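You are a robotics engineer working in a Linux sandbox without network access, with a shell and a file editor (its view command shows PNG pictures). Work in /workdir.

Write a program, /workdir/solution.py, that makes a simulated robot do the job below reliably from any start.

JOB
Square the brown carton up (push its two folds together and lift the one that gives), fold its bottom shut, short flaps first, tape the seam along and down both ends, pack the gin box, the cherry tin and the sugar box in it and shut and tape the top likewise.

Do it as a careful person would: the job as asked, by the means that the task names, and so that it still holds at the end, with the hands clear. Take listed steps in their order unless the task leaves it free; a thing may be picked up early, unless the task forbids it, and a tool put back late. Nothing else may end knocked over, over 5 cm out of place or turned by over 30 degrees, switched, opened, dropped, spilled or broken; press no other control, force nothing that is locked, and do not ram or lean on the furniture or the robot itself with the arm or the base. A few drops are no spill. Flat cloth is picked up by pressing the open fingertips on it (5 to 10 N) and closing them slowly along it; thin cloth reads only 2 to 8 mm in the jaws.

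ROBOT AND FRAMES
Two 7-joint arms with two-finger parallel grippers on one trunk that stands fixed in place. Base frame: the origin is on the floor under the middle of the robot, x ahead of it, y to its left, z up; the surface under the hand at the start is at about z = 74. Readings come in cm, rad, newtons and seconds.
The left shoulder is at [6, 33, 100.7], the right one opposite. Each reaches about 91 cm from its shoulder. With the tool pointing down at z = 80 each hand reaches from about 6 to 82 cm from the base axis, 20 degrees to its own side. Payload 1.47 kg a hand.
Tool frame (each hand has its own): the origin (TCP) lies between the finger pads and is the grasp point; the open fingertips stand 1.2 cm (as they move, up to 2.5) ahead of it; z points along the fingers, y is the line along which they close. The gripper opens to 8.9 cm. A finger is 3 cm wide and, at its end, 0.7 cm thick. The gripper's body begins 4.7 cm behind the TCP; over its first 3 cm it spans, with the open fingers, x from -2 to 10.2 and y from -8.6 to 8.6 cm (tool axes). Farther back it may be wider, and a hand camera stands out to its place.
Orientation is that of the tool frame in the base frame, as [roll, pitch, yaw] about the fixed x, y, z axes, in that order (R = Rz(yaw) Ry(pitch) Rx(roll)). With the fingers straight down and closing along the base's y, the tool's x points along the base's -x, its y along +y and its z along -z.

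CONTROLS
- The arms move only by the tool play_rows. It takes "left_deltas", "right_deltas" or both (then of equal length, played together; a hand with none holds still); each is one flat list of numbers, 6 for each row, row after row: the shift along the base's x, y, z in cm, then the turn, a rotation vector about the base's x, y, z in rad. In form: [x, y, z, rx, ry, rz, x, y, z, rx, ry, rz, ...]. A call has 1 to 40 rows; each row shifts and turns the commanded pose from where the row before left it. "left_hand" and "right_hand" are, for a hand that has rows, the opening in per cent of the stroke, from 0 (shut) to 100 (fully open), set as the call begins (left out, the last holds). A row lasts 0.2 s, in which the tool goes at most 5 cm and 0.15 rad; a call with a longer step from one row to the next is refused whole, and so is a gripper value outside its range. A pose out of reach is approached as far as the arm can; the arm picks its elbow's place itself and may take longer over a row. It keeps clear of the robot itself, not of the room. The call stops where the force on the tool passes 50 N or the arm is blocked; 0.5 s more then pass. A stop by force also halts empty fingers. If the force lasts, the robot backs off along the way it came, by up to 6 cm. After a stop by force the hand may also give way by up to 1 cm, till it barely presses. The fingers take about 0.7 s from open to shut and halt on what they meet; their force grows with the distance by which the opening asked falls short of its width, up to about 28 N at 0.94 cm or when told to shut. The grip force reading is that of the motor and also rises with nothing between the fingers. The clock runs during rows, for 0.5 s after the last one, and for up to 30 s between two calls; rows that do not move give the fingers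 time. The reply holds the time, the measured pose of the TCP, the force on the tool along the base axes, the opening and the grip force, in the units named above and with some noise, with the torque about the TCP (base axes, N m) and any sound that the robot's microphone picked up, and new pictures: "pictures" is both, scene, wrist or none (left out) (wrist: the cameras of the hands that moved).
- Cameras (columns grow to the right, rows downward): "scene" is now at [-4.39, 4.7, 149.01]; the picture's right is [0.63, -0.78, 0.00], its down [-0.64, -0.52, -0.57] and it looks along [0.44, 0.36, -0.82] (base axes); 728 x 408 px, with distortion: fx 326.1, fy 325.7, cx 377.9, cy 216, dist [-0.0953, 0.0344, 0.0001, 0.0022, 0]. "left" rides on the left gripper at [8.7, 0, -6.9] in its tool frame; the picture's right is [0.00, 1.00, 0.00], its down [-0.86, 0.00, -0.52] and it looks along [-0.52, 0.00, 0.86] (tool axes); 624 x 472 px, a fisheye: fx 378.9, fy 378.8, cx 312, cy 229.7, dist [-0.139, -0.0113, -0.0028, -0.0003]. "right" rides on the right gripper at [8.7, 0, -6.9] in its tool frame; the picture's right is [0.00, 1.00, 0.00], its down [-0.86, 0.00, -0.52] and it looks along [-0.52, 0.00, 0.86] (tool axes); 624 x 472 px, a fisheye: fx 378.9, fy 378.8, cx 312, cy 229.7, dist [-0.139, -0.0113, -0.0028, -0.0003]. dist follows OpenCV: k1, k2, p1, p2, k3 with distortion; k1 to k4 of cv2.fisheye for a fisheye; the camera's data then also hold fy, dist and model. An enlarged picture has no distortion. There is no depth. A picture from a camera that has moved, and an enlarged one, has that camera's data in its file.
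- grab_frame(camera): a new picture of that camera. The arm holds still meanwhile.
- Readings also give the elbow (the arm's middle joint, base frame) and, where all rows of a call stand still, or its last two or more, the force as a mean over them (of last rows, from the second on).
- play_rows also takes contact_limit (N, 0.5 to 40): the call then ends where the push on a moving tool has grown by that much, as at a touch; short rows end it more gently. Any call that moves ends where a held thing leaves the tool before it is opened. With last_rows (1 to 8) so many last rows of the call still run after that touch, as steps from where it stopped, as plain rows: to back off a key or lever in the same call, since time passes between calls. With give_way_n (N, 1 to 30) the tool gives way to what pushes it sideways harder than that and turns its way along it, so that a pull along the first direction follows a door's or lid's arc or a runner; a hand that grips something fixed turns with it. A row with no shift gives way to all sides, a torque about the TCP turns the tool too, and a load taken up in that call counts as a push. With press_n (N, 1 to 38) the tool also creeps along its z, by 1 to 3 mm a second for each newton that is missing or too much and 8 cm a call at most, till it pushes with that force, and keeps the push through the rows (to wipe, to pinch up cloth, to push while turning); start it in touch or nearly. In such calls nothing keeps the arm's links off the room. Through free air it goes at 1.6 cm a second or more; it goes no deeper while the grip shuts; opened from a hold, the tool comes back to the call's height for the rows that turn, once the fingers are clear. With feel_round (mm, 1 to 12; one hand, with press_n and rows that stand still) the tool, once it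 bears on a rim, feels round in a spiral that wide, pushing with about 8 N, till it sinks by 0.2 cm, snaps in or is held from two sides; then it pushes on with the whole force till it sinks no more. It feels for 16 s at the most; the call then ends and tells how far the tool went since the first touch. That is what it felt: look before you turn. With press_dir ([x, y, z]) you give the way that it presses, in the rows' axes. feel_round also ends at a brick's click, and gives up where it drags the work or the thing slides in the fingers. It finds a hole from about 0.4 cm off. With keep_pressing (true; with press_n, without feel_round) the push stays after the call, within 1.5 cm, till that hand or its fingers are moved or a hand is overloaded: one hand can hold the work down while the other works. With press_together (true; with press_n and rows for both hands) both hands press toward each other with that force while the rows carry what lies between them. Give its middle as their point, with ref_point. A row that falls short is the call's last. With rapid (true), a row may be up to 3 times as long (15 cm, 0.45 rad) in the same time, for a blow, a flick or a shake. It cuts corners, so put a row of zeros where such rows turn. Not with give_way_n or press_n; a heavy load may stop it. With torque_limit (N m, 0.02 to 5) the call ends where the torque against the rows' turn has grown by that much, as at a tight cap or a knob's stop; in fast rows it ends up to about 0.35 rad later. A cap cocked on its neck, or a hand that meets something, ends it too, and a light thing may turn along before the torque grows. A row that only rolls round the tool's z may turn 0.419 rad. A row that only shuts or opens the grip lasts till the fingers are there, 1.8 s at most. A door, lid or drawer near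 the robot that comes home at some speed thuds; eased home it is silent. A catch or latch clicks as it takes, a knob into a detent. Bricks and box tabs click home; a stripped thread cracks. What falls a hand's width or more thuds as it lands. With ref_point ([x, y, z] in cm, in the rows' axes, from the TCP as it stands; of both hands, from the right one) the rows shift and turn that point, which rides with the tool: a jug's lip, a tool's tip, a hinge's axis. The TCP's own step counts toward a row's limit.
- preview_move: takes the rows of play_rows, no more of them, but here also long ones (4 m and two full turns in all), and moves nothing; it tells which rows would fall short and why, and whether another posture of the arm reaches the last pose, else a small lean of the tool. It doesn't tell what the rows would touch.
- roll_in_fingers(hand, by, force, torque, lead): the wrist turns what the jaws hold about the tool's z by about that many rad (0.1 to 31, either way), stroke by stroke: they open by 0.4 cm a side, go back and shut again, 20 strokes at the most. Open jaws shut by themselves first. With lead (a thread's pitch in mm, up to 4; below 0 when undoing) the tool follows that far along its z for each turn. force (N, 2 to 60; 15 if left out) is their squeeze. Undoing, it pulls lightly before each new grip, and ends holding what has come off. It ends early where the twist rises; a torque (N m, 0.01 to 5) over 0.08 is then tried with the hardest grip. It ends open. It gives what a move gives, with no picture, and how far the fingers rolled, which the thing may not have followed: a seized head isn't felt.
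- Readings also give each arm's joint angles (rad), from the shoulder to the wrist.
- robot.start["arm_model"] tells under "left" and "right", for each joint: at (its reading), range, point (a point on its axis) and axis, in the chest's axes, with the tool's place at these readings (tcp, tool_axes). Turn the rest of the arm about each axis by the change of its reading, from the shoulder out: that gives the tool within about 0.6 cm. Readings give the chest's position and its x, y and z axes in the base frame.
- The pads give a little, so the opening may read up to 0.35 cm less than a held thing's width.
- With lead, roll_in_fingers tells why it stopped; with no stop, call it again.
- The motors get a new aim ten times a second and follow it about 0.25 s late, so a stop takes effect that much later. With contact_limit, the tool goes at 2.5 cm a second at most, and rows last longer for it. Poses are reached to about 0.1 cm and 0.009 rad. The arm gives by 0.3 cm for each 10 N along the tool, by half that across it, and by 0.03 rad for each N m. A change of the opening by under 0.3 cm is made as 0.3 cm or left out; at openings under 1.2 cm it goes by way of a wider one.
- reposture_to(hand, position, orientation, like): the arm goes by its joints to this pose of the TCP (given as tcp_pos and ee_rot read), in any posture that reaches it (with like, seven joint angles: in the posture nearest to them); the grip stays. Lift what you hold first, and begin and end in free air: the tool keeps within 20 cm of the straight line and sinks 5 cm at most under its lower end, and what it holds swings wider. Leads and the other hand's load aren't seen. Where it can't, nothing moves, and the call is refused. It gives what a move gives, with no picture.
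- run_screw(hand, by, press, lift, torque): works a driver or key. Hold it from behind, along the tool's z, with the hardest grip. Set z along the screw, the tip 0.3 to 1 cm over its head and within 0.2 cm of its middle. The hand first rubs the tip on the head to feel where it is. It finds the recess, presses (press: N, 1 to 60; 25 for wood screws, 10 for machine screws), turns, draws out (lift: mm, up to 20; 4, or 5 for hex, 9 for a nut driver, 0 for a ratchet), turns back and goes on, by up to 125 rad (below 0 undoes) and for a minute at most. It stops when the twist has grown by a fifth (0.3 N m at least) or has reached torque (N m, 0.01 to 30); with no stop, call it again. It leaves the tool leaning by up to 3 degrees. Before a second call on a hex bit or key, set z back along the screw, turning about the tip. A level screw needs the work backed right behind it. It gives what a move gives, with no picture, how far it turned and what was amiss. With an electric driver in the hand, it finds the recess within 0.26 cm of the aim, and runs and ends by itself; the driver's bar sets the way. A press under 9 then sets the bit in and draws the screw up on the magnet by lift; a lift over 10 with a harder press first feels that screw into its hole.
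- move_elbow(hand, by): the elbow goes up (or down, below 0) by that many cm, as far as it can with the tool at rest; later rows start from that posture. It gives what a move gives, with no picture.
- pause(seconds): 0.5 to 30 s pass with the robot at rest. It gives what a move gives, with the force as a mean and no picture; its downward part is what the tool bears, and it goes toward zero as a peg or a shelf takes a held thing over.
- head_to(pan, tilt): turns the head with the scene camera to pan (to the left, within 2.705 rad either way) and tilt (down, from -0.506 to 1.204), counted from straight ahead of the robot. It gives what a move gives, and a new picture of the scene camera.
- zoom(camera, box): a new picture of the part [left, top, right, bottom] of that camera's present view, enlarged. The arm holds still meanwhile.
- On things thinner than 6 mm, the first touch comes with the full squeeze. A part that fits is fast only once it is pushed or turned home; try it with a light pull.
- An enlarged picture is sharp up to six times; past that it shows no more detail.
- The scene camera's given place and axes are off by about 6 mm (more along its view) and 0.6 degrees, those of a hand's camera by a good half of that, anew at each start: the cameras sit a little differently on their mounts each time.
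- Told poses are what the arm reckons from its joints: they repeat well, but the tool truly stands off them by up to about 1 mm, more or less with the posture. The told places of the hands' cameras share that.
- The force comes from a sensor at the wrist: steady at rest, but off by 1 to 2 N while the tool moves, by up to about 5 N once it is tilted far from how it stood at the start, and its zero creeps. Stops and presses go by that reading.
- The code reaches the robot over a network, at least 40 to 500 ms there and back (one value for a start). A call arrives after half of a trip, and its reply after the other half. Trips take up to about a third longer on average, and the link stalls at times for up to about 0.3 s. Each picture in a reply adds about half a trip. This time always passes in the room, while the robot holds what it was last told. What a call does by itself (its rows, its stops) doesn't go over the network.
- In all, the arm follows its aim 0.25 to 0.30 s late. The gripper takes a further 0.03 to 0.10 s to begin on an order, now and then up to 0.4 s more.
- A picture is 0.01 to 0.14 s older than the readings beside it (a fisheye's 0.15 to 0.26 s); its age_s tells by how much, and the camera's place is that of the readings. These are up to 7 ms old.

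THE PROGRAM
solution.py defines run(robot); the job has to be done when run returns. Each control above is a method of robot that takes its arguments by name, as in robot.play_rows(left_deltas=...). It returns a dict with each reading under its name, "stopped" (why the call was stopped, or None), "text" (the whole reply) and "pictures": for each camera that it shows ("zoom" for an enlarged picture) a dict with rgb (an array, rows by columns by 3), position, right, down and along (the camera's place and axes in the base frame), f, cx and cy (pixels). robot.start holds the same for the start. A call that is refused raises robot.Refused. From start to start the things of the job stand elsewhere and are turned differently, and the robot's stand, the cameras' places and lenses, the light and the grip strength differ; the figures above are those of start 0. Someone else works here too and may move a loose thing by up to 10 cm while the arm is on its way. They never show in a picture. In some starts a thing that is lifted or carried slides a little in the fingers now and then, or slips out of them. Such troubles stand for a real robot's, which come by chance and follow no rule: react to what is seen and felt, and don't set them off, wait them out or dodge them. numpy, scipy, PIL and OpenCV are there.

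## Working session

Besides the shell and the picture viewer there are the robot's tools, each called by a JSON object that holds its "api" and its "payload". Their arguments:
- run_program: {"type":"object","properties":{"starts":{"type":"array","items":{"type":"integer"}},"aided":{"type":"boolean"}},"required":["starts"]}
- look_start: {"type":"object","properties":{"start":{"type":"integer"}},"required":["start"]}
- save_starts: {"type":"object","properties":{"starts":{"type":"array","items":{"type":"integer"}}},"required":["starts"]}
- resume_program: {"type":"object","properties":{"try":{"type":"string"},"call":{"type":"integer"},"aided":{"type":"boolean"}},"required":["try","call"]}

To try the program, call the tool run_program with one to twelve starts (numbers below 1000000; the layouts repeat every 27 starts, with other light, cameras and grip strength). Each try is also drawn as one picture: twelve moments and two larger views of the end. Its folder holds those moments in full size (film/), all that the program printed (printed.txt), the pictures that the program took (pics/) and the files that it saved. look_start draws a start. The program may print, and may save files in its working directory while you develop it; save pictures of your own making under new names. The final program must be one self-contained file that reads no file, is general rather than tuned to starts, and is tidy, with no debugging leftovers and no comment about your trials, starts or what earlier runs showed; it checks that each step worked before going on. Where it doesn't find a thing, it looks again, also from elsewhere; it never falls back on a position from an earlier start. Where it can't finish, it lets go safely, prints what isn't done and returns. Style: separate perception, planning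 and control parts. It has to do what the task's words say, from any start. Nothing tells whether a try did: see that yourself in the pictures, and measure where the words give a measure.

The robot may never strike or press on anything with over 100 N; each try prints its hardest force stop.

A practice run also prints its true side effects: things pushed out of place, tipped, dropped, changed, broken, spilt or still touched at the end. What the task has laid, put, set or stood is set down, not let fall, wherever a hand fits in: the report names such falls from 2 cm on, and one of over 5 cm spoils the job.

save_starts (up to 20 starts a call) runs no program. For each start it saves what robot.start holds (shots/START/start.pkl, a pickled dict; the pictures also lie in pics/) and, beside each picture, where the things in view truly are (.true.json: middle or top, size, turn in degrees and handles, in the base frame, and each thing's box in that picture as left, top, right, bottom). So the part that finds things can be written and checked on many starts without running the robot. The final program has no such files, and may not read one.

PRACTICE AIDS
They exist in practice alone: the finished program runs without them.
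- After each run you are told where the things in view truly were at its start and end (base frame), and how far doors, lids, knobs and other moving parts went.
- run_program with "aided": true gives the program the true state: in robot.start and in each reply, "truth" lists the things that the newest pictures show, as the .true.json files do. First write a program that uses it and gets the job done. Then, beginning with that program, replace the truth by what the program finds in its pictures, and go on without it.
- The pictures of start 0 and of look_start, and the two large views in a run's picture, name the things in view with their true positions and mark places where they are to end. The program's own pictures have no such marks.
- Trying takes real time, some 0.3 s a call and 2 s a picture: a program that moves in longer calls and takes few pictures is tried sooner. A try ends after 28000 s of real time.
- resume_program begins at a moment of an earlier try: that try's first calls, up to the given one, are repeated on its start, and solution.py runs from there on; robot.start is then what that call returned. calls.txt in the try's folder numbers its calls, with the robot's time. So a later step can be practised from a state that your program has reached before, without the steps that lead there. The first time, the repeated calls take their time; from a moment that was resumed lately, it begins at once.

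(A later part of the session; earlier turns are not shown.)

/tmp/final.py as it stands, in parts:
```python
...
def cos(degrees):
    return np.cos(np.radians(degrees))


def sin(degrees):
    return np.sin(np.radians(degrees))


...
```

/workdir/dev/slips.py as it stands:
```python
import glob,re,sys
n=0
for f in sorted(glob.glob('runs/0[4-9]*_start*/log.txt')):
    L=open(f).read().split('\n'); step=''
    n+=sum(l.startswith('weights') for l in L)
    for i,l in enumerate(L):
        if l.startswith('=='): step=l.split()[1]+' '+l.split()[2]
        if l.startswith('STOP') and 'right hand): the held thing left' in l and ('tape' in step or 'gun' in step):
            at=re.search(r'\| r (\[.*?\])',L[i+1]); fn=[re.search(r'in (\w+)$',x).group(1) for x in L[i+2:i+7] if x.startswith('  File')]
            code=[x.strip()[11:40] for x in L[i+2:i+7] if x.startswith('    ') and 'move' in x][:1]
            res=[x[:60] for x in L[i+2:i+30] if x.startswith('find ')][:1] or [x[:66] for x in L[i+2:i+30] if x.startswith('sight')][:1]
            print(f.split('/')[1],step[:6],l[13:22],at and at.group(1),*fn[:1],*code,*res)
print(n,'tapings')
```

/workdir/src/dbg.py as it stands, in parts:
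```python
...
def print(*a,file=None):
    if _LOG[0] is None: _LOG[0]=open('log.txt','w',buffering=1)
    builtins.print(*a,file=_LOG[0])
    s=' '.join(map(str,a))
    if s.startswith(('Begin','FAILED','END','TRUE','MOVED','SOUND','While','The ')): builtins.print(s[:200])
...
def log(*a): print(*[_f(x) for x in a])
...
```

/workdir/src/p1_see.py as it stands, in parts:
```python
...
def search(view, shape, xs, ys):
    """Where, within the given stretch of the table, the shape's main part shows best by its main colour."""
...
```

```bash
cd /workdir; sed -i "s/step=l.split()\[1\]+' '+l.split()\[2\]/step=' '.join(l.split()[1:3])/" dev/slips.py; python3 dev/slips.py | tail -n +10
```

```text
066_start18 19 ret in row 9  [42.25, -10.9, 110.62] find tape gun (34.8 -17.8 -0.6) 0.93 False False
066_start18 19 ret in row 5  [41.44, -7.9, 86.31] take_gun plan['up'], step=2.5) find tape gun (37.2 -7.8 -1.0) 0.92 False False
066_start4 6 tape in row 11 [52.81, -14.98, 107.47] carry_gun move(dict(right=way[:1]), ste find tape gun (49.4 -11.1 -5.8) 0.93 False False
067_start28 6 tape in row 5  [54.88, -21.33, 102.67] carry_gun move(dict(right=way[:1]), ste find tape gun (50.6 -27.7 -2.9) 0.74 True False
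067_start30 6 tape in row 11 [59.96, -19.91, 98.72] take_gun plan['up'], step=2.5) find tape gun (56.2 -19.3 10.2) 0.94 False False
067_start30 6 tape in row 1  [59.96, -19.91, 98.73] grip hand: [self.aim[hand]]}, grip find tape gun (56.2 -19.3 10.2) 0.94 False False
067_start33 19 ret in row 5  [48.29, -9.2, 107.11] put_gun_back plan_tape(self.shape, self.sp find tape gun (53.1 6.5 -5.7) 0.47 False False
113 tapings
```

```bash
cd /workdir; for s in 31 36 37; do echo "--- $s"; grep -n "tape contrast\|^== .* tape\|not all there\.$" runs/067_start$s/log.txt | cut -c1-170; done; echo; grep -n -B14 -A8 "^STOP.*50 N" runs/067_start35/log.txt | cut -c1-200
```

```text
--- 31
52:== 6 tape call 106 t 214.1
94:tape contrast [0.35 0.34 0.35 0.35 0.36 0.36 0.36 0.36 0.37 0.37 0.37 0.38]
95:tape contrast [ 0.01 -0.   -0.   -0.  ]
96:Beginning a step anew: the strip is not all there.
151:tape contrast [0.35 0.35 0.35 0.35 0.36 0.36 0.36 0.36 0.36 0.37 0.37 0.38]
152:tape contrast [0.4  0.4  0.4  0.41]
248:== 18 tape call 443 t 854.5
337:tape contrast [0.34 0.33 0.34 0.34 0.35 0.36 0.35 0.36 0.36 0.36 0.36 0.37]
338:tape contrast [0.4  0.4  0.41 0.41]
--- 36
52:== 6 tape call 102 t 210.5
94:tape contrast [0.34 0.34 0.34 0.34 0.35 0.35 0.35 0.36 0.36 0.36 0.37 0.38]
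95:tape contrast [ 0.01 -0.   -0.   -0.  ]
96:Beginning a step anew: the strip is not all there.
146:tape contrast [0.34 0.34 0.34 0.35 0.35 0.35 0.36 0.36 0.36 0.36 0.37 0.38]
147:tape contrast [ 0.39  0.16 -0.    0.  ]
148:Beginning a step anew: the strip is not all there.
211:tape contrast [0.33 0.34 0.35 0.35 0.35 0.36 0.36 0.36 0.36 0.36 0.36 0.38]
212:tape contrast [0.4  0.38 0.38 0.39]
310:== 18 tape call 532 t 1025.7
356:tape contrast [0.35 0.34 0.34 0.34 0.35 0.35 0.35 0.35 0.36 0.36 0.37 0.37]
357:tape contrast [0.39 0.39 0.39 0.39]
--- 37
52:== 6 tape call 105 t 211.9
95:tape contrast [0.34 0.35 0.34 0.35 0.35 0.36 0.36 0.37 0.36 0.37 0.37 0.39]
96:tape contrast [-0.01 -0.01 -0.01 -0.  ]
97:Beginning a step anew: the strip is not all there.
147:tape contrast [0.34 0.34 0.35 0.35 0.36 0.35 0.36 0.36 0.37 0.37 0.37 0.38]
148:tape contrast [0.41 0.41 0.41 0.42]
313:== 18 tape call 512 t 975.2
352:tape contrast [0.32 0.32 0.34 0.35 0.34 0.35 0.35 0.35 0.35 0.36 0.35 0.37]
353:tape contrast [0.43 0.42 0.4  0.42]

7-carton (61.8 1.7 13.8) -> (61.8 1.7 13.8) None err -0.04 0.03 yaw 0.8
8-== 1 square call 23 t 41.3
9-flat (61.8 1.7 13.8) (55.0 1.7 8.3)
10-choose [5.56]
11-carton (61.8 1.7 13.8) -> (61.8 1.8 13.7) q0.99 h0.00 k1.00 err 0.00 0.08 yaw 0.7
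12-drag t 62.0 | l [55.18, 15.41, 77.37] F[1.0, -0.3, 4.9] w0.0 | r [61.47, -12.67, 77.68] F[2.2, 0.0, 4.1] w0.0
13-drag t 64.1 | l [53.81, 15.49, 77.35] F[2.2, -0.5, 4.5] w0.0 | r [59.44, -12.71, 77.68] F[2.3, 0.0, 5.4] w0.0
14-drag t 66.3 | l [52.45, 15.57, 77.35] F[2.1, -0.4, 4.7] w0.0 | r [57.44, -12.72, 77.67] F[2.9, -0.1, 5.8] w0.0
15-drag t 67.5 | l [51.1, 15.67, 77.36] F[2.2, -0.2, 5.1] w0.0 | r [55.43, -12.75, 77.69] F[2.7, 0.5, 6.3] w0.0
16-carton (55.0 1.7 8.3) -> (55.4 1.8 7.8) q1.00 h0.01 k1.00 err 0.08 0.11 yaw -0.2
17-flat (55.4 1.8 7.8) (55.4 1.8 7.8)
18-choose [2.4 2.4 2.4 2.4]
19-carton (55.4 1.8 7.8) -> (55.3 1.8 8.2) q0.99 h0.00 k1.00 err -0.06 0.10 yaw 0.2
20-push t 84.9 | l [52.45, 22.36, 76.57] F[-3.2, 17.9, 3.0] w0.0 | r [58.28, -18.67, 76.98] F[1.4, -17.3, 3.0] w0.0
21:STOP stopped in row 17 (right hand): the force on the tool passed its limit at 50 N (the readings are from after the stop); the commanded pose is now the measured one
22-at t 89.0 | l [53.09, 19.01, 76.72] F[0.4, 2.2, 1.0] w0.0 | r [58.07, -17.06, 88.72] F[0.5, -2.3, 0.1] w0.0
23-identify 3 (56.0 1.5 8.0) [0.83 0.96 0.99 0.99 0.99 0.99 0.98 0.96 0.95 0.94 0.93 0.93 0.91 0.87 0.85 0.84 0.83 0.82 0.81 0.76 0.76 0.77 0.76 0.75 0.77 0.78] [0.97 0.98 0.99 1.   1.   1.   0.99 0.9
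24-Beginning a step anew: a move did not get to its end: stopped in row 17 (right hand): the force on the tool passed its limit at 50 N (the readings are from after the stop); the commanded pose is no
25-Traceback (most recent call last):
26-  File "solution.py", line 1707, in raise_walls
27-    hands.move(plan['lift'], step=1.0)
28-    ~~~~~~~~~~^^^^^^^^^^^^^^^^^^^^^^^^
29-  File "solution.py", line 1328, in move
```

```bash
cd /workdir; sed -n 52,95p runs/067_start31/log.txt | cut -c1-150; echo; sed -n 78,94p runs/067_start36/log.txt | cut -c1-150;  echo; sed -n 130,146p runs/067_start36/log.txt | cut -c1-150; echo;  sed -n 79,95p runs/067_start37/log.txt | cut -c1-150
```

```text
== 6 tape call 106 t 214.1
carton (50.4 6.0 1.4) -> (50.4 6.0 1.0) q0.95 h0.00 k1.00 err 0.17 -0.07 z87.1 yaw 2.1
sight tape gun (54.2 -23.8 10.4) (53.9 -23.6 9.8) 0.92 0.05
gripped t 242.0 | l [23.04, 32.0, 116.03] F[0.0, 0.1, 0.5] w0.0 | r [58.32, -22.9, 76.93] F[-0.2, -0.7, -0.6] w2.21
weights [-0.2  0.2 -4.8] [ 0.1  0.3 -4.7] [-0.16  0.24  0.39  1.39  0.68  1.31  1.6 ]
  slip h [ 0.02 -0.1  -0.26] about v -0.9 about w 0.0
choose [6.12]
carton (50.4 6.0 1.0) -> (50.6 6.0 0.9) q0.98 h0.27 k1.00 err 0.40 -0.02 z87.1 yaw 1.9
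held t 273.5 | l [40.11, 5.67, 94.98] F[-0.5, 0.3, 11.6] w4.03 | r [61.16, -8.23, 118.37] F[-0.2, 0.2, -4.6] w2.21
  #  bB=90 bW=92 fB=89 lB=90 lW=88 rB=90 | ([50.2, -2.2, 87.1], 1.0, 90)
seat [-0.58  0.1   0.05] [ 0.3  -0.03 -0.21]
  roll [62.8   6.2  86.98] 7 F [ 3.4 -0.2 -0.1] err [0. 0. 0.]
  roll [62.8   6.2  86.98] 7 F [4.2 0.1 0. ] err [-0.17 -0.    0.  ]
  roll [62.8   6.2  89.38] 7 F [ 3.8 -0.3  0. ] err [-0.21 -0.    0.  ] heard: rip
  roll [62.8   6.2  89.38] 7 F [4.4 0.  0. ] err [-0.32 -0.01  0.  ]
  roll [62.8   6.2  91.48] 7 F [ 4.3 -0.1 -0.3] err [-0.34 -0.01  0.  ] heard: rip
  roll [62.65  6.2  92.08] 8 F [ 3.31 -0.4   1.9 ] err [-0.37 -0.01  0.  ] heard: rip
  roll [62.55  6.2  92.23] 10 F [2.62 0.21 3.21] err [-0.37 -0.01  0.  ]
  roll [62.2   6.19 92.38] 12 F [1.14 0.21 4.31] err [-0.37 -0.01  0.07]
  roll [62.2   6.19 92.38] 12 F [1.14 0.31 4.91] err [-0.37 -0.01  0.03]
  roll [62.2   6.19 92.38] 12 F [1.04 0.21 6.51] err [-0.37 -0.01  0.  ]
  roll [59.92  6.15 92.38] 12 F [0.24 0.31 8.01] err [-0.37 -0.01  0.01] heard: rip
  roll [56.92  6.1  92.38] 12 F [0.74 0.21 8.11] err [-0.37 -0.01  0.01] heard: rip
aside t 312.7 | l [48.99, 12.79, 94.69] F[-1.3, 1.1, 9.2] w0.0 | r [55.58, 6.71, 112.89] F[0.8, 0.5, 3.6] w2.21
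  #  bB=90 bW=92 fB=90 lB=90 lW=88 rB=90 rW=88 | ([50.2, -2.3, 87.1], 1.0, 90)
  slip h [-0.04 -0.11 -0.21] about v -0.9 about w 0.5
  roll [53.42  6.04 92.38] 20 F [0.5  0.23 6.23] err [-0.37 -0.01  0.02] heard: rip
  roll [48.42  5.95 92.38] 32 F [-0.41  0.66  6.26] err [-0.37 -0.01  0.03] heard: rip
  roll [43.42  5.85 92.38] 44 F [-0.23  0.09  6.89] err [-0.37 -0.01  0.07] heard: rip, rip
  roll [39.04  5.78 92.38] 50 F [-0.1  0.5  4.2] err [-0.37 -0.01  0.19] heard: rip
  roll [39.04  5.78 92.38] 50 F [-0.5 -0.2  6. ] err [-0.37 -0.01  0.06]
  roll [37.74  5.75 91.18] 50 F [-0.1  0.3 -0.1] err [-0.37 -0.01  0.11]
  roll [38.04  5.76 91.18] 50 F [-4.1  0.3 -0.5] err [-0.37 -0.01  0.11]
  roll [38.04  5.76 91.18] 50 F [-4.   0.4 -0.3] err [-0.3  -0.01  0.11]
  roll [38.04  5.76 91.18] 50 F [-4.7  0.4 -0.1] err [-0.22 -0.    0.11]
  roll [38.04  5.76 89.98] 50 F [-4.8  0.6  0.3] err [-0.2  -0.    0.11]
  roll [38.04  5.76 88.68] 50 F [-4.6  0.4  0.4] err [-0.18 -0.    0.11]
  roll [38.04  5.76 86.98] 50 F [-4.9  0.8  0.1] err [-0.15 -0.    0.11]
  slip h [ 0.    0.1  -0.18] about v -1.3 about w -1.1
  roll [38.04  5.76 87.18] 45 F [-4.13  0.39  0.19] err [-0.14 -0.    0.11]
  roll [38.04  5.76 87.18] 42 F [-4.05  0.78 -0.12] err [-0.14 -0.    0.11] heard: snap
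carton (50.4 6.0 1.0) -> (50.6 5.9 2.2) q0.97 h0.00 k0.99 err 0.15 -0.12 z87.1 yaw -0.1
tape contrast [0.35 0.34 0.35 0.35 0.36 0.36 0.36 0.36 0.37 0.37 0.37 0.38]
tape contrast [ 0.01 -0.   -0.   -0.  ]

  roll [51.61  4.16 92.38] 32 F [0.03 0.52 6.78] err [ 0.15 -0.01 -0.01] heard: rip, rip
  roll [46.63  4.52 92.38] 44 F [-0.51  0.37  5.93] err [ 0.15 -0.01  0.07] heard: rip, rip
  roll [42.26  4.83 92.38] 50 F [-0.2 -0.   4.7] err [ 0.15 -0.01  0.1 ] heard: rip
  roll [40.96  4.93 91.18] 50 F [-0.2 -0.1  0.2] err [ 0.15 -0.01  0.02]
  roll [41.26  4.9  91.18] 50 F [-3.   0.1  0.4] err [ 0.15 -0.01  0.02]
  roll [41.26  4.9  91.18] 50 F [-3.8  0.3  0.1] err [ 0.3  -0.02  0.02]
  roll [41.26  4.9  91.18] 50 F [-4.3  0.2  0.2] err [ 0.39 -0.03  0.02]
  roll [41.26  4.9  89.98] 50 F [-4.1  0.3  0.6] err [ 0.44 -0.03  0.02]
  roll [41.26  4.9  89.98] 50 F [-4.3  0.5  0.4] err [ 0.51 -0.04  0.02]
  roll [41.26  4.9  88.68] 50 F [-3.7 -0.   0.3] err [ 0.56 -0.04  0.02]
  roll [41.26  4.9  88.68] 50 F [-4.9  0.3  0.2] err [ 0.66 -0.05  0.02]
  roll [41.26  4.9  86.98] 50 F [-4.3  0.6  0.5] err [ 0.67 -0.05  0.02]
  slip h [-0.03  0.12 -0.17] about v -2.2 about w -0.9
  roll [41.26  4.9  87.18] 45 F [-3.09  0.15 -0.25] err [ 0.72 -0.05  0.02]
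  roll [41.26  4.9  87.18] 42 F [-4.25  0.09  0.61] err [ 0.72 -0.05  0.02] heard: snap
carton (53.6 4.0 -4.1) -> (54.3 4.0 -1.8) q0.96 h0.00 k0.98 err -0.09 -0.01 z87.1 yaw -0.6
tape contrast [0.34 0.34 0.34 0.34 0.35 0.35 0.35 0.36 0.36 0.36 0.37 0.38]

  #  bB=90 bW=92 fB=90 lB=90 lW=88 rB=90 rW=88 | ([53.9, -4.1, 87.1], -1.0, 90)
  slip h [-0.1  -0.01 -0.32] about v -1.3 about w 0.5
  roll [57.28  3.97 92.38] 20 F [0.87 0.09 6.71] err [ 0.18 -0.01 -0.19] heard: rip
  roll [52.29  4.12 92.38] 32 F [ 0.71 -0.07  7.18] err [ 0.18 -0.01 -0.17] heard: rip
  roll [47.29  4.28 92.38] 44 F [-0.69  0.3   6.23] err [ 0.18 -0.01 -0.07] heard: rip, rip
  roll [42.91  4.41 92.38] 50 F [-1.  -0.4  7.3] err [ 0.18 -0.01 -0.01] heard: rip
  roll [41.61  4.45 91.18] 50 F [-0.1  0.1  0. ] err [ 0.18 -0.01  0.17] heard: rip
  roll [41.91  4.44 91.18] 50 F [-4.3  0.6  0. ] err [ 0.18 -0.01  0.17]
  roll [41.91  4.44 89.98] 50 F [-3.3  0.5  0.2] err [ 0.23 -0.01  0.17]
  roll [41.91  4.44 89.98] 50 F [-4.9  0.4  0.5] err [ 0.36 -0.01  0.17]
  roll [41.91  4.44 88.68] 50 F [-4.4 -0.   0.6] err [ 0.37 -0.01  0.17]
  roll [41.91  4.44 86.98] 50 F [-4.3  0.6  0.5] err [ 0.42 -0.01  0.17]
  slip h [-0.12  0.11 -0.26] about v -2.4 about w -0.8
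  roll [41.91  4.44 87.18] 45 F [-4.37  0.18  0.85] err [ 0.47 -0.01  0.17]
  roll [41.91  4.44 87.18] 42 F [-4.02  0.24 -0.79] err [ 0.47 -0.01  0.17] heard: snap
carton (54.3 4.1 -1.8) -> (54.5 4.1 0.1) q0.97 h0.00 k0.99 err -0.06 -0.05 z87.1 yaw -0.6
tape contrast [0.34 0.34 0.34 0.35 0.35 0.35 0.36 0.36 0.36 0.36 0.37 0.38]

  roll [48.52  6.06 92.38] 32 F [-0.7  -0.2   6.14] err [-0.21 -0.   -0.2 ]
  roll [43.52  6.04 92.38] 44 F [ 0.5  -0.3   4.61] err [-0.21 -0.   -0.16] heard: rip, rip
  roll [43.52  6.04 92.38] 44 F [-0.3  -0.2   6.21] err [-0.21 -0.   -0.24]
  roll [39.14  6.01 92.38] 50 F [0.2 0.1 4.8] err [-0.21 -0.   -0.18] heard: rip
  roll [37.84  6.01 91.18] 50 F [-0.1  0.  -0. ] err [-0.21 -0.   -0.25]
  roll [38.14  6.01 91.18] 50 F [-3.7  0.2 -0.2] err [-0.21 -0.   -0.25]
  roll [38.14  6.01 91.18] 50 F [-3.8  0.1 -0.3] err [-0.11 -0.   -0.25]
  roll [38.14  6.01 91.18] 50 F [-4.2  0.  -0.1] err [-0.02 -0.   -0.25]
  roll [38.14  6.01 91.18] 50 F [-4.4  0.  -0.2] err [ 0.04  0.   -0.25]
  roll [38.14  6.01 89.98] 50 F [-4.8 -0.2  0.5] err [ 0.08  0.   -0.25]
  roll [38.14  6.01 88.68] 50 F [-4.7 -0.2  0.5] err [ 0.1   0.   -0.25]
  roll [38.14  6.01 86.98] 50 F [-4.4 -0.1  0.5] err [ 0.12  0.   -0.25]
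  slip h [ 0.07  0.09 -0.16] about v -1.9 about w -0.9
  roll [38.14  6.01 87.18] 45 F [-3.2   0.   -0.69] err [ 0.17  0.   -0.25]
  roll [38.14  6.01 87.18] 42 F [-4.5  -0.3   0.52] err [ 0.17  0.   -0.25] heard: snap
carton (50.5 6.1 0.3) -> (50.7 6.0 1.5) q0.96 h0.00 k0.99 err 0.20 -0.07 z87.1 yaw -0.8
tape contrast [0.34 0.35 0.34 0.35 0.35 0.36 0.36 0.37 0.36 0.37 0.37 0.39]
```

```bash
cd /workdir; cat > dev/edge.py <<'EOF'
import glob,re,sys
import numpy as np
for f in sorted(sum([glob.glob(a+'/log.txt') for a in sys.argv[1:]],[])):
    L=open(f).read().split('\n'); R=[]; sl=[]; err=None
    for i,l in enumerate(L):
        if l.startswith('weights'): R=[]; sl=[]
        if l.startswith('  roll'):
            m=re.match(r'  roll \[(.*?)\] (\d+) F \[(.*?)\] err \[(.*?)\](.*)',l); v=lambda s:np.array(s.split(),float)
            R.append((v(m[1]),int(m[2]),v(m[3]),v(m[4]),m[5]))
        if l.startswith('  slip h'): sl.append(l[9:].replace('about ',''))
        if l.startswith('tape contrast') and L[i-1].startswith('tape contrast') and R:
            c=np.array(l[15:-1].split(),float); top=max(r[0][2] for r in R)
            k=max(j for j,r in enumerate(R) if r[0][2]==top); e=R[k+1]; w=[r for r in R[k+2:] if r[1]==50]
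            print(f.split('/')[1][:3]+f.split('start')[1][:2].strip('/').rjust(3),'ok  ' if c.min()>.1 else 'FAIL','top%.0f'%top,'Flast %.1f'%R[k][2][2],'rip' if 'rip' in e[4] else '   ','Fedge %.1f'%e[2][0],'| wall F %.1f'%w[0][2][0],'rip' if 'rip' in w[0][4] else '   ','| err far %.2f z %.2f near %.2f d %.2f'%(e[3][0],e[3][2],w[-1][3][0],w[-1][3][0]-e[3][0]),sl[-1] if sl else '')
EOF
python3 dev/edge.py runs/06[1-7]_* | sort -k2,2 -s
```

```text
066  0 ok   top92 Flast 5.5     Fedge 0.1 | wall F -3.6 rip | err far -0.34 z -0.16 near -0.08 d 0.26 [ 0.15  0.11 -0.45] v -1.8 w -1.1
066  0 ok   top85 Flast 5.4     Fedge -0.8 | wall F -5.3 rip | err far -0.09 z 0.19 near -0.11 d -0.02 [ 0.29  0.07 -0.09] v -0.9 w -0.8
066  4 ok   top92 Flast 5.5     Fedge -0.1 | wall F -4.0     | err far -0.49 z -0.09 near -0.23 d 0.26 [ 0.11  0.14 -0.08] v -1.1 w -1.0
066  4 ok   top85 Flast 5.1     Fedge 0.2 | wall F -4.6 rip | err far -0.24 z -0.10 near -0.19 d 0.05 [ 0.09  0.09 -0.1 ] v -0.8 w -0.8
066 18 ok   top92 Flast 5.6     Fedge -0.7 | wall F -3.5 rip | err far -0.34 z 0.02 near 0.17 d 0.51 [0.21 0.14 0.01] v -1.1 w -0.7
066 18 ok   top85 Flast 6.6     Fedge -2.0 | wall F -5.6 rip | err far -0.15 z 0.07 near -0.28 d -0.13 [0.17 0.05 0.  ] v -0.9 w -0.8
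066 23 ok   top92 Flast 5.0     Fedge 0.3 | wall F -3.9 rip | err far -0.28 z -0.09 near 0.28 d 0.56 [ 0.13  0.08 -0.08] v -1.0 w -0.5
066 23 ok   top85 Flast 5.5     Fedge -0.1 | wall F -5.1 rip | err far -0.01 z -0.18 near 0.04 d 0.05 [ 0.16  0.13 -0.12] v -0.4 w -0.7
066 24 ok   top92 Flast 5.3     Fedge -0.3 | wall F -3.7     | err far -0.35 z 0.13 near -0.02 d 0.33 [ 0.1   0.12 -0.03] v -1.1 w -0.5
066 24 ok   top85 Flast 4.9     Fedge -0.1 | wall F -5.4 rip | err far -0.32 z -0.21 near -0.32 d 0.00 [ 0.1   0.1  -0.02] v -1.1 w -1.0
066 26 ok   top92 Flast 6.1     Fedge 0.1 | wall F -3.6 rip | err far -0.35 z 0.04 near 0.04 d 0.39 [ 0.16  0.08 -0.12] v 0.0 w -1.1
066 26 ok   top85 Flast 6.4     Fedge -1.6 | wall F -5.7 rip | err far -0.17 z 0.36 near -0.22 d -0.05 [ 0.49  0.07 -0.04] v -0.9 w -1.4
067 27 ok   top92 Flast 5.8     Fedge 0.1 | wall F -3.6 rip | err far -0.33 z 0.22 near 0.03 d 0.36 [ 0.42  0.07 -0.35] v -0.2 w -0.2
067 29 ok   top92 Flast 5.2     Fedge -0.4 | wall F -3.5 rip | err far -0.58 z 0.06 near -0.18 d 0.40 [ 0.06  0.12 -0.09] v -0.8 w -0.8
067 29 ok   top85 Flast 6.4     Fedge 0.1 | wall F -3.8 rip | err far -0.47 z 0.01 near -0.33 d 0.14 [ 0.05  0.15 -0.08] v -1.5 w -1.1
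067 30 ok   top92 Flast 6.6     Fedge 0.6 | wall F -3.7 rip | err far -0.62 z 0.13 near -0.19 d 0.43 [ 0.17  0.08 -0.15] v -0.2 w -0.8
067 30 ok   top85 Flast 5.7     Fedge -0.6 | wall F -4.5 rip | err far -0.48 z 0.10 near -0.42 d 0.06 [ 0.51  0.1  -0.1 ] v -1.3 w -1.1
067 31 FAIL top92 Flast 6.0     Fedge -0.1 | wall F -4.1     | err far -0.37 z 0.11 near -0.15 d 0.22 [ 0.    0.1  -0.18] v -1.3 w -1.1
067 31 ok   top92 Flast 5.1     Fedge -0.4 | wall F -4.0 rip | err far -0.23 z 0.09 near 0.08 d 0.31 [ 0.02  0.02 -0.17] v -1.1 w -0.7
067 31 ok   top85 Flast 5.7     Fedge -1.9 | wall F -5.5 rip | err far -0.02 z -0.15 near -0.09 d -0.07 [-0.02  0.04 -0.14] v -1.4 w -0.4
067 32 ok   top92 Flast 5.1     Fedge 0.1 | wall F -4.4 rip | err far -0.34 z -0.03 near -0.02 d 0.32 [ 0.09  0.06 -0.09] v -1.0 w -0.4
067 32 ok   top85 Flast 5.9     Fedge -0.5 | wall F -5.9 rip | err far -0.48 z 0.47 near -0.54 d -0.06 [ 0.62  0.11 -0.17] v -0.7 w -1.1
067 33 ok   top92 Flast 6.4     Fedge 0.3 | wall F -3.5 rip | err far -0.58 z 0.31 near -0.13 d 0.45 [ 0.03  0.12 -0.09] v -0.8 w -0.9
067 33 ok   top85 Flast 6.3     Fedge 0.1 | wall F -4.3 rip | err far -0.33 z -0.08 near -0.24 d 0.09 [ 0.02  0.12 -0.08] v -1.3 w -0.5
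067 34 ok   top92 Flast 5.7     Fedge 0.1 | wall F -3.3 rip | err far 0.43 z -0.04 near 1.11 d 0.68 [ 0.07  0.12 -0.09] v -1.6 w -1.0
067 35 ok   top92 Flast 6.8     Fedge 0.4 | wall F -3.7 rip | err far 0.13 z 0.16 near 0.59 d 0.46 [ 0.09  0.14 -0.08] v -1.2 w -0.4
067 36 FAIL top92 Flast 4.7     Fedge -0.2 | wall F -3.0     | err far 0.15 z 0.02 near 0.67 d 0.52 [-0.03  0.12 -0.17] v -2.2 w -0.9
067 36 FAIL top92 Flast 7.3 rip Fedge -0.1 | wall F -4.3     | err far 0.18 z 0.17 near 0.42 d 0.24 [-0.12  0.11 -0.26] v -2.4 w -0.8
067 36 ok   top92 Flast 5.1     Fedge -0.2 | wall F -3.4     | err far 0.04 z -0.12 near 0.56 d 0.52 [-0.12  0.1  -0.32] v -1.0 w -0.7
067 36 ok   top85 Flast 7.1     Fedge -0.2 | wall F -3.8 rip | err far 0.60 z -0.18 near 0.98 d 0.38 [-0.02  0.14 -0.17] v -2.2 w -0.8
067 37 FAIL top92 Flast 4.8     Fedge -0.1 | wall F -3.7     | err far -0.21 z -0.25 near 0.12 d 0.33 [ 0.07  0.09 -0.16] v -1.9 w -0.9
067 37 ok   top92 Flast 6.1     Fedge -0.0 | wall F -4.5 rip | err far -0.29 z -0.05 near -0.21 d 0.08 [ 0.06  0.04 -0.16] v -1.1 w -0.5
067 37 ok   top85 Flast 6.5     Fedge -0.4 | wall F -4.7 rip | err far -0.24 z -0.08 near -0.13 d 0.11 [ 0.01  0.09 -0.09] v -1.3 w -0.8
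067 38 ok   top92 Flast 6.8     Fedge -0.3 | wall F -3.3     | err far -0.40 z -0.17 near -0.12 d 0.28 [-0.03  0.19 -0.15] v -1.0 w -0.9
067 38 ok   top85 Flast 5.3     Fedge -0.0 | wall F -3.8 rip | err far -0.32 z -0.24 near -0.13 d 0.19 [ 0.15  0.16 -0.07] v -1.0 w -0.6
```

```bash
cd /workdir; cat > dev/edge2.py <<'EOF'
import glob,re,sys
import numpy as np
for f in sorted(sum([glob.glob(a+'/log.txt') for a in sys.argv[1:]],[])):
    L=open(f).read().split('\n'); R=[]; sl=[]; err=None
    for i,l in enumerate(L):
        if l.startswith('weights'): R=[]; sl=[]
        if l.startswith('  roll'):
            m=re.match(r'  roll \[(.*?)\] (\d+) F \[(.*?)\] err \[(.*?)\](.*)',l); v=lambda s:np.array(s.split(),float)
            R.append((v(m[1]),int(m[2]),v(m[3]),v(m[4]),m[5]))
        if l.startswith('  slip h'): m=re.match(r'  slip h \[(.*?)\] about v (\S+)',l); sl.append(-(float(m[1].split()[2])+23.6*np.sin(np.radians(float(m[2])))))
        if l.startswith('seat'): seat=[np.array(x.split(),float) for x in re.findall(r'\[(.*?)\]',l)]
        if l.startswith('tape contrast') and L[i-1].startswith('tape contrast') and R:
            c=np.array(l[15:-1].split(),float); top=max(r[0][2] for r in R)
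            k=max(j for j,r in enumerate(R) if r[0][2]==top); w=[r for r in R[k+2:] if r[1]==50]
            m=re.search(r'-> \((.*?)\).*err (\S+) (\S+) z\S+ yaw (\S+)',L[i-2])
            if not m: continue
            x,y,yaw=map(float,m[1].split()); x-=float(m[2]); y-=float(m[3]); yaw-=float(m[4]); ac=np.array([-np.sin(np.radians(yaw)),np.cos(np.radians(yaw))])
            near=(w[0][0][:2]-(x,y))@ac; far=(R[0][0][:2]-(x,y))@ac
            print(f.split('/')[1][:3]+f.split('start')[1][:2].strip('/').rjust(3),'ok  ' if c.min()>.1 else 'FAIL','top%.0f'%top,'plan far %.2f near %.2f'%(far,near),'gun',np.round(sl,2),'TOTAL near %.2f'%(near+sl[-1]),'seat z %.2f %.2f'%(seat[0][2],seat.__getitem__(0)[2]+seat[1][2]),'rips',sum('rip' in r[4] for r in w[1:]))
EOF
python3 dev/edge2.py runs/06[1-7]_* | sort -t'L' -k2,2 | awk '{print}' | sed 's/TOTAL/|/' | sort -t'|' -k2,2
```

```text
067 27 ok   top92 plan far -0.74 near -0.16 gun [0.23 0.4  0.43] | near 0.27 seat z -0.47 0.03 rips 2
067 35 ok   top92 plan far -0.34 near -0.29 gun [0.48 0.67 0.57] | near 0.29 seat z -0.10 -0.10 rips 2
066 18 ok   top85 plan far -0.36 near -0.06 gun [0.22 0.35 0.37] | near 0.31 seat z 0.04 -0.09 rips 2
066 26 ok   top85 plan far 0.02 near -0.08 gun [0.44 0.27 0.41] | near 0.33 seat z 0.33 0.18 rips 2
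066 24 ok   top85 plan far -0.08 near -0.12 gun [0.48 0.18 0.47] | near 0.36 seat z -0.20 -0.02 rips 2
066  0 ok   top85 plan far -0.34 near -0.10 gun [0.46 0.26 0.46] | near 0.36 seat z -0.59 -0.40 rips 2
066  4 ok   top85 plan far -0.03 near -0.07 gun [0.2  0.18 0.43] | near 0.36 seat z 0.45 0.59 rips 2
067 32 ok   top85 plan far 0.00 near -0.09 gun [0.3  0.36 0.46] | near 0.37 seat z 0.25 0.21 rips 2
066 26 ok   top92 plan far -0.57 near 0.25 gun [0.42 0.4  0.12] | near 0.37 seat z 0.50 0.46 rips 2
066 23 ok   top85 plan far -0.04 near 0.17 gun [0.44 0.43 0.28] | near 0.45 seat z -0.40 -0.27 rips 2
067 38 ok   top85 plan far -0.05 near 0.04 gun [0.27 0.37 0.48] | near 0.52 seat z 0.66 0.77 rips 2
067 33 ok   top85 plan far 0.00 near -0.05 gun [0.43 0.61 0.62] | near 0.57 seat z 0.29 0.07 rips 2
067 29 ok   top85 plan far -0.03 near -0.06 gun [0.78 0.47 0.7 ] | near 0.64 seat z 0.28 0.47 rips 2
067 31 ok   top85 plan far -0.08 near -0.04 gun [0.31 0.61 0.72] | near 0.68 seat z 0.08 0.01 rips 2
066 18 ok   top92 plan far -0.91 near 0.25 gun [0.22 0.21 0.44] | near 0.69 seat z 0.11 0.00 rips 2
067 30 ok   top85 plan far -0.05 near 0.07 gun [0.54 0.5  0.64] | near 0.70 seat z 0.31 0.14 rips 2
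066  4 ok   top92 plan far -0.37 near 0.17 gun [0.45 0.48 0.53] | near 0.70 seat z 0.48 0.46 rips 3
067 33 ok   top92 plan far -0.84 near 0.29 gun [0.38 0.43 0.42] | near 0.71 seat z 0.41 0.14 rips 2
067 30 ok   top92 plan far -0.72 near 0.60 gun [0.56 0.26 0.23] | near 0.83 seat z 0.17 0.32 rips 2
066 24 ok   top92 plan far -0.50 near 0.37 gun [0.4  0.2  0.48] | near 0.85 seat z -0.14 -0.17 rips 3
067 38 ok   top92 plan far -0.39 near 0.29 gun [0.59 0.54 0.56] | near 0.85 seat z 0.70 0.59 rips 3
067 37 ok   top85 plan far -0.05 near 0.24 gun [0.61 0.5  0.63] | near 0.87 seat z -0.35 -0.54 rips 2
067 29 ok   top92 plan far -0.72 near 0.47 gun [0.52 0.52 0.42] | near 0.89 seat z 0.36 0.52 rips 2
067 32 ok   top92 plan far -0.90 near 0.40 gun [0.63 0.62 0.5 ] | near 0.90 seat z 0.18 0.09 rips 2
067 37 ok   top92 plan far -0.62 near 0.33 gun [0.74 0.48 0.61] | near 0.94 seat z -0.47 -0.39 rips 2
066  0 ok   top92 plan far -0.48 near -0.24 gun [1.6  1.45 1.19] | near 0.95 seat z -0.45 -1.03 rips 2
067 31 FAIL top92 plan far -0.32 near 0.24 gun [0.63 0.58 0.72] | near 0.95 seat z 0.05 -0.16 rips 0
067 31 ok   top92 plan far -0.83 near 0.32 gun [0.46 0.48 0.62] | near 0.95 seat z 0.37 0.26 rips 2
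067 36 ok   top85 plan far -0.12 near 0.12 gun [0.48 0.83 1.08] | near 1.19 seat z -0.82 -0.88 rips 0
067 36 ok   top92 plan far -0.76 near 0.49 gun [0.53 0.69 0.73] | near 1.23 seat z -0.96 -0.68 rips 3
066 23 ok   top92 plan far -0.40 near 0.77 gun [0.38 0.32 0.49] | near 1.26 seat z -0.26 -0.10 rips 1
067 34 ok   top92 plan far -0.97 near 0.60 gun [0.59 0.55 0.75] | near 1.35 seat z -0.12 -0.44 rips 2
067 37 FAIL top92 plan far -0.43 near 0.44 gun [0.76 0.89 0.94] | near 1.38 seat z -0.36 -0.52 rips 0
067 36 FAIL top92 plan far -0.64 near 0.61 gun [0.52 0.48 1.08] | near 1.69 seat z -0.67 -0.93 rips 0
067 36 FAIL top92 plan far -0.63 near 0.44 gun [0.83 0.86 1.25] | near 1.69 seat z -0.92 -0.91 rips 0
```

```bash
cd /workdir; cat dev/exp_flip.py; cat > dev/slips2.py <<'EOF'
import glob,re,sys
n=0
for f in sorted(glob.glob('runs/0[4-9]*_start*/log.txt')):
    L=open(f).read().split('\n'); step=''
    n+=sum(l.startswith('picked') for l in L)
    for i,l in enumerate(L):
        if l.startswith('=='): step=' '.join(l.split()[1:4])
        if 'pack' in step and (l.startswith('STOP') and 'the held thing left' in l or l.startswith('Beginning') and 'slipped' in l):
            at=re.search(r'\| l (\[.*?\])',' '.join(L[i+1:i+12])); fn=[re.search(r'in (\w+)$',x).group(1) for x in L[i+2:i+7] if x.startswith('  File')]
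            res=[x[:60] for x in L[i+2:i+30] if x.startswith('find ')][:1] or [x[:70] for x in L[i+2:i+30] if x.startswith('sight')][:1]
            print(f.split('/')[1],step,at and at.group(1),*fn[:1],*res,*[x for x in L[i+2:i+40] if 'in hand' in x][:1])
print(n,'picks')
EOF
python3 dev/slips2.py | cut -c1-220
```

```text
def EXP(job):
    job.park(); room,home=job.room,job.gun_home; layout=partial(gun_layout,home,room)
    print('== flip'); job.move_gun(RIGHT_SIDE_UP,ON_EDGE,[layout(30)],[(1,45,0)]); job.park()
    [m]=job.look([(ON_EDGE,job.things[GUN])],4,15); log('on edge',job.things[GUN],m.spot,m.quality); job.things[GUN]=m.spot
    job.move_gun(ON_EDGE,UPTURNED,[layout()],[(-1,45,0)]); job.park()
    m=find_thing(job.look_at_table(),GUN,job.room,16); log('found',m.spot,m.quality,m.shape is UPTURNED); job.things[GUN]=m.spot
    job.move_gun(UPTURNED,UPTURNED,[Spot(room.front+29,home.y+2,-172)],[(-1,0,0),(-1,0,180)]); job.things[GUN]=job.gun_home
    print('== rescue'); job.achieve(job.return_gun); snap(job)
052_start19 12 pack sugar [49.63, 25.88, 92.02] pick sight sugar box (50.2 28.1 -110.3) (50.3 28.1 -110.0) 0.86   in hand [ 0.04  0.07 -0.02] yaw 0.18 tilt 0
055_start11 11 pack cherry [55.36, 36.01, 96.63] pick sight cherry tin (55.1 38.0 -69.6) (55.3 37.5 -68.2) 0.87   in hand [0.06 0.02 0.  ] yaw -29.98 tilt 0
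057_start11 12 pack sugar [44.59, 39.37, 88.52] pick sight sugar box (43.2 39.7 -0.5) (43.5 39.8 1.0) 0.98 0.0   in hand [ 0.04  0.   -0.01] yaw -0.09 tilt 0
057_start9 12 pack sugar [51.33, 27.94, 95.01] pick sight sugar box (51.4 30.6 -90.5) (51.4 30.2 -87.3) 0.88 0.0   in hand [-0.03 -0.   -0.09] yaw -0.68 tilt 0
067_start32 12 pack sugar [59.07, 31.46, 93.59] pick sight sugar box (58.5 33.9 -66.3) (58.5 33.9 -66.2) 0.89 0.0   in hand [-0.06 -0.03 -0.03] yaw 0.29 tilt 0
067_start33 11 pack cherry [59.44, 39.55, 90.06] pick sight cherry tin (59.2 40.7 -70.1) (59.4 40.9 -67.8) 0.81 0.0   in hand [-0.06 -0.07  0.14] yaw 21.73 tilt 0
067_start37 11 pack cherry [53.41, 36.14, 100.93] pick sight cherry tin (53.3 38.6 -70.2) (56.8 38.3 -68.2) 0.99 0.0   in hand [-0.19  0.   -0.02] yaw 62.13 tilt 0
140 picks
```

```bash
cd /workdir; sed -n '/== 10 pack/,/== 13/p' runs/067_start37/log.txt | grep -v "~~~\|\^\^\|Traceback\|raise \|run_path\|  #\|^$\|^TROUBLE\|^    [a-z]\|^carton\|^choose" | cut -c1-150
```

```text
== 10 pack gin box call 313 t 587.7
grasp gin box None
drag gin box (69.1 40.5 -84.1) (66.2 37.8 -84.1)
sight gin box (69.1 40.5 -84.1) (68.9 40.3 -84.8) 0.91 0.0
drag t 614.1 | l [66.5, 38.81, 80.1] F[1.4, 1.3, 3.8] w0.0 | r [23.01, -33.02, 116.01] F[-0.1, -0.1, 0.4] w4.96
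grasp gin box (66.2 37.8 -84.1)
sight gin box (66.2 37.8 -84.1) (66.6 37.9 -85.1) 0.93 0.0
picked t 630.7 | l [59.79, 37.32, 100.51] F[0.4, 0.4, -1.5] w5.51 | r [23.01, -33.02, 116.01] F[-0.1, 0.0, 0.2] w4.96
  in hand [-0.28  0.01  0.06] yaw -0.32 tilt 0
SOUND 337 heard: thud
Beginning a step anew: a move did not get to its end: stopped (left hand): the held thing left the tool; the commanded pose is now the measured one.
  File "solution.py", line 1408, in swing
  File "solution.py", line 1396, in reposture
grasp gin box (66.6 37.9 -85.1)
sight gin box (66.6 37.9 -85.1) (-17.9 117.7 -36.9) 0.0 0.09
find gin box (59.7 26.4 -13.6) 0.99 False False
grasp gin box (59.7 26.4 -13.6)
sight gin box (59.7 26.4 -13.6) (59.6 26.2 -13.8) 0.94 0.0
picked t 663.8 | l [58.11, 24.57, 100.56] F[0.5, 0.1, -2.3] w5.51 | r [23.05, -32.99, 116.02] F[-0.3, 0.1, 0.4] w4.96
  in hand [-0.08  0.04  0.01] yaw -0.42 tilt 0
  in hand [-0.14 -0.03 -0.42] yaw 0.19 tilt 2
STOP stopped in row 8 (left hand): the force on the tool changed by as much as was asked; the commanded pose now lies on the row's line, as far along 
at t 679.3 | l [48.19, 6.1, 78.31] F[0.2, 0.3, -1.0] w5.48 | r [23.03, -33.0, 116.03] F[-0.4, -0.1, 0.4] w4.96
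down t 679.3 | l [48.19, 6.1, 78.31] F[0.2, 0.3, -1.0] w5.48 | r [23.03, -33.0, 116.03] F[-0.4, -0.1, 0.4] w4.96
seen 0.69
   gin box [-0.75 -0.86  2.4 ] -48.09 0
   sugar box [29.19 34.42  1.7 ] -79.09 0
   cherry tin [ 4.54 31.03  2.  ] 18.91 0
== 11 pack cherry tin call 364 t 684.4
grasp cherry tin (53.4 38.8 -70.0)
sight cherry tin (53.4 38.8 3.7) (53.3 38.6 3.8) 0.99 0.0
SOUND 373 heard: thud
STOP stopped in row 8 (left hand): the held thing left the tool; the commanded pose is now the measured one
at t 703.9 | l [53.41, 36.14, 100.93] F[0.0, 0.3, 0.9] w0.0 | r [23.04, -33.01, 116.02] F[-0.2, 0.0, 0.3] w4.96
Beginning a step anew: a move did not get to its end: stopped in row 8 (left hand): the held thing left the tool; the commanded pose is now the measur
  File "solution.py", line 2123, in pick
  File "solution.py", line 1328, in move
grasp cherry tin (53.3 38.6 -70.0)
sight cherry tin (53.3 38.6 -70.2) (56.8 38.3 -68.2) 0.99 0.0
grasp cherry tin (56.8 38.3 -70.0)
sight cherry tin (56.8 38.3 -68.2) (56.7 38.4 -67.9) 0.99 0.0
picked t 730.2 | l [56.85, 35.91, 100.84] F[0.4, 0.4, -0.6] w5.51 | r [23.04, -32.99, 116.02] F[-0.5, 0.1, 0.4] w4.96
  in hand [-0.19  0.   -0.02] yaw 62.13 tilt 0
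SOUND 391 heard: thud
Beginning a step anew: a move did not get to its end: stopped (left hand): the held thing left the tool; the commanded pose is now the measured one.
  File "solution.py", line 1408, in swing
  File "solution.py", line 1396, in reposture
grasp cherry tin (56.7 38.4 -70.0)
sight cherry tin (56.7 38.4 -69.9) (61.7 36.9 -62.6) 1.0 0.0
find cherry tin (61.8 37.2 1.7) 0.96 False False
grasp cherry tin (61.8 37.2 -70.0)
sight cherry tin (61.8 37.2 1.7) (61.7 36.9 4.7) 0.99 0.0
picked t 761.0 | l [60.07, 34.4, 100.79] F[0.1, 0.2, -0.2] w5.55 | r [23.02, -33.02, 116.03] F[-0.7, 0.0, 0.5] w4.96
  in hand [-0.3   0.01  0.03] yaw 77.07 tilt 0
  in hand [-0.27  0.05 -0.05] yaw 76.48 tilt 0
STOP stopped in row 8 (left hand): the force on the tool changed by as much as was asked; the commanded pose now lies on the row's line, as far along 
at t 776.0 | l [40.79, 5.98, 78.06] F[0.4, 0.4, 0.8] w5.55 | r [23.03, -33.02, 116.02] F[-0.5, -0.3, 0.5] w4.96
down t 776.0 | l [40.79, 5.98, 78.06] F[0.4, 0.4, 0.8] w5.55 | r [23.03, -33.02, 116.02] F[-0.5, -0.3, 0.5] w4.96
seen 0.92
   gin box [-0.68 -0.86  2.4 ] -48.69 0
   sugar box [29.63 34.11  1.7 ] -79.69 0
   cherry tin [-7.97 -2.4   2.7 ] -66.69 0
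== 12 pack sugar box call 418 t 781.3
grasp sugar box None
drag sugar box (78.3 41.8 -79.1) (74.2 39.8 -79.1)
sight sugar box (78.3 41.8 -79.1) (78.0 41.6 -79.7) 0.86 0.0
drag t 800.7 | l [74.38, 40.34, 80.36] F[2.1, 0.8, 3.9] w0.0 | r [23.02, -33.03, 116.02] F[-0.6, 0.1, 0.5] w4.96
grasp sugar box (74.2 39.8 -79.1)
sight sugar box (74.2 39.8 -79.1) (74.4 39.9 -79.5) 0.93 0.0
picked t 816.3 | l [60.31, 36.48, 100.63] F[0.5, 0.2, -0.6] w5.0 | r [23.03, -33.02, 116.02] F[-0.5, 0.1, 0.6] w4.96
  in hand [-0.16 -0.01 -0.02] yaw 0.47 tilt 0
  in hand [-0.07 -0.01 -0.06] yaw 0.02 tilt 0
STOP stopped in row 8 (left hand): the force on the tool changed by as much as was asked; the commanded pose now lies on the row's line, as far along 
at t 830.6 | l [53.56, 9.14, 77.85] F[0.7, 0.4, 0.9] w5.0 | r [23.04, -33.03, 116.03] F[-0.4, 0.0, 0.7] w4.96
down t 830.6 | l [53.56, 9.14, 77.85] F[0.7, 0.4, 0.9] w5.0 | r [23.04, -33.03, 116.03] F[-0.4, 0.0, 0.7] w4.96
seen 0.98
   gin box [-0.68 -0.82  2.4 ] -48.0 0
   sugar box [6.56 2.61 2.5 ] 45.0 0
   cherry tin [-7.95 -2.45  2.7 ] -66.0 0
== 13 turn_for_folding call 447 t 835.9
```

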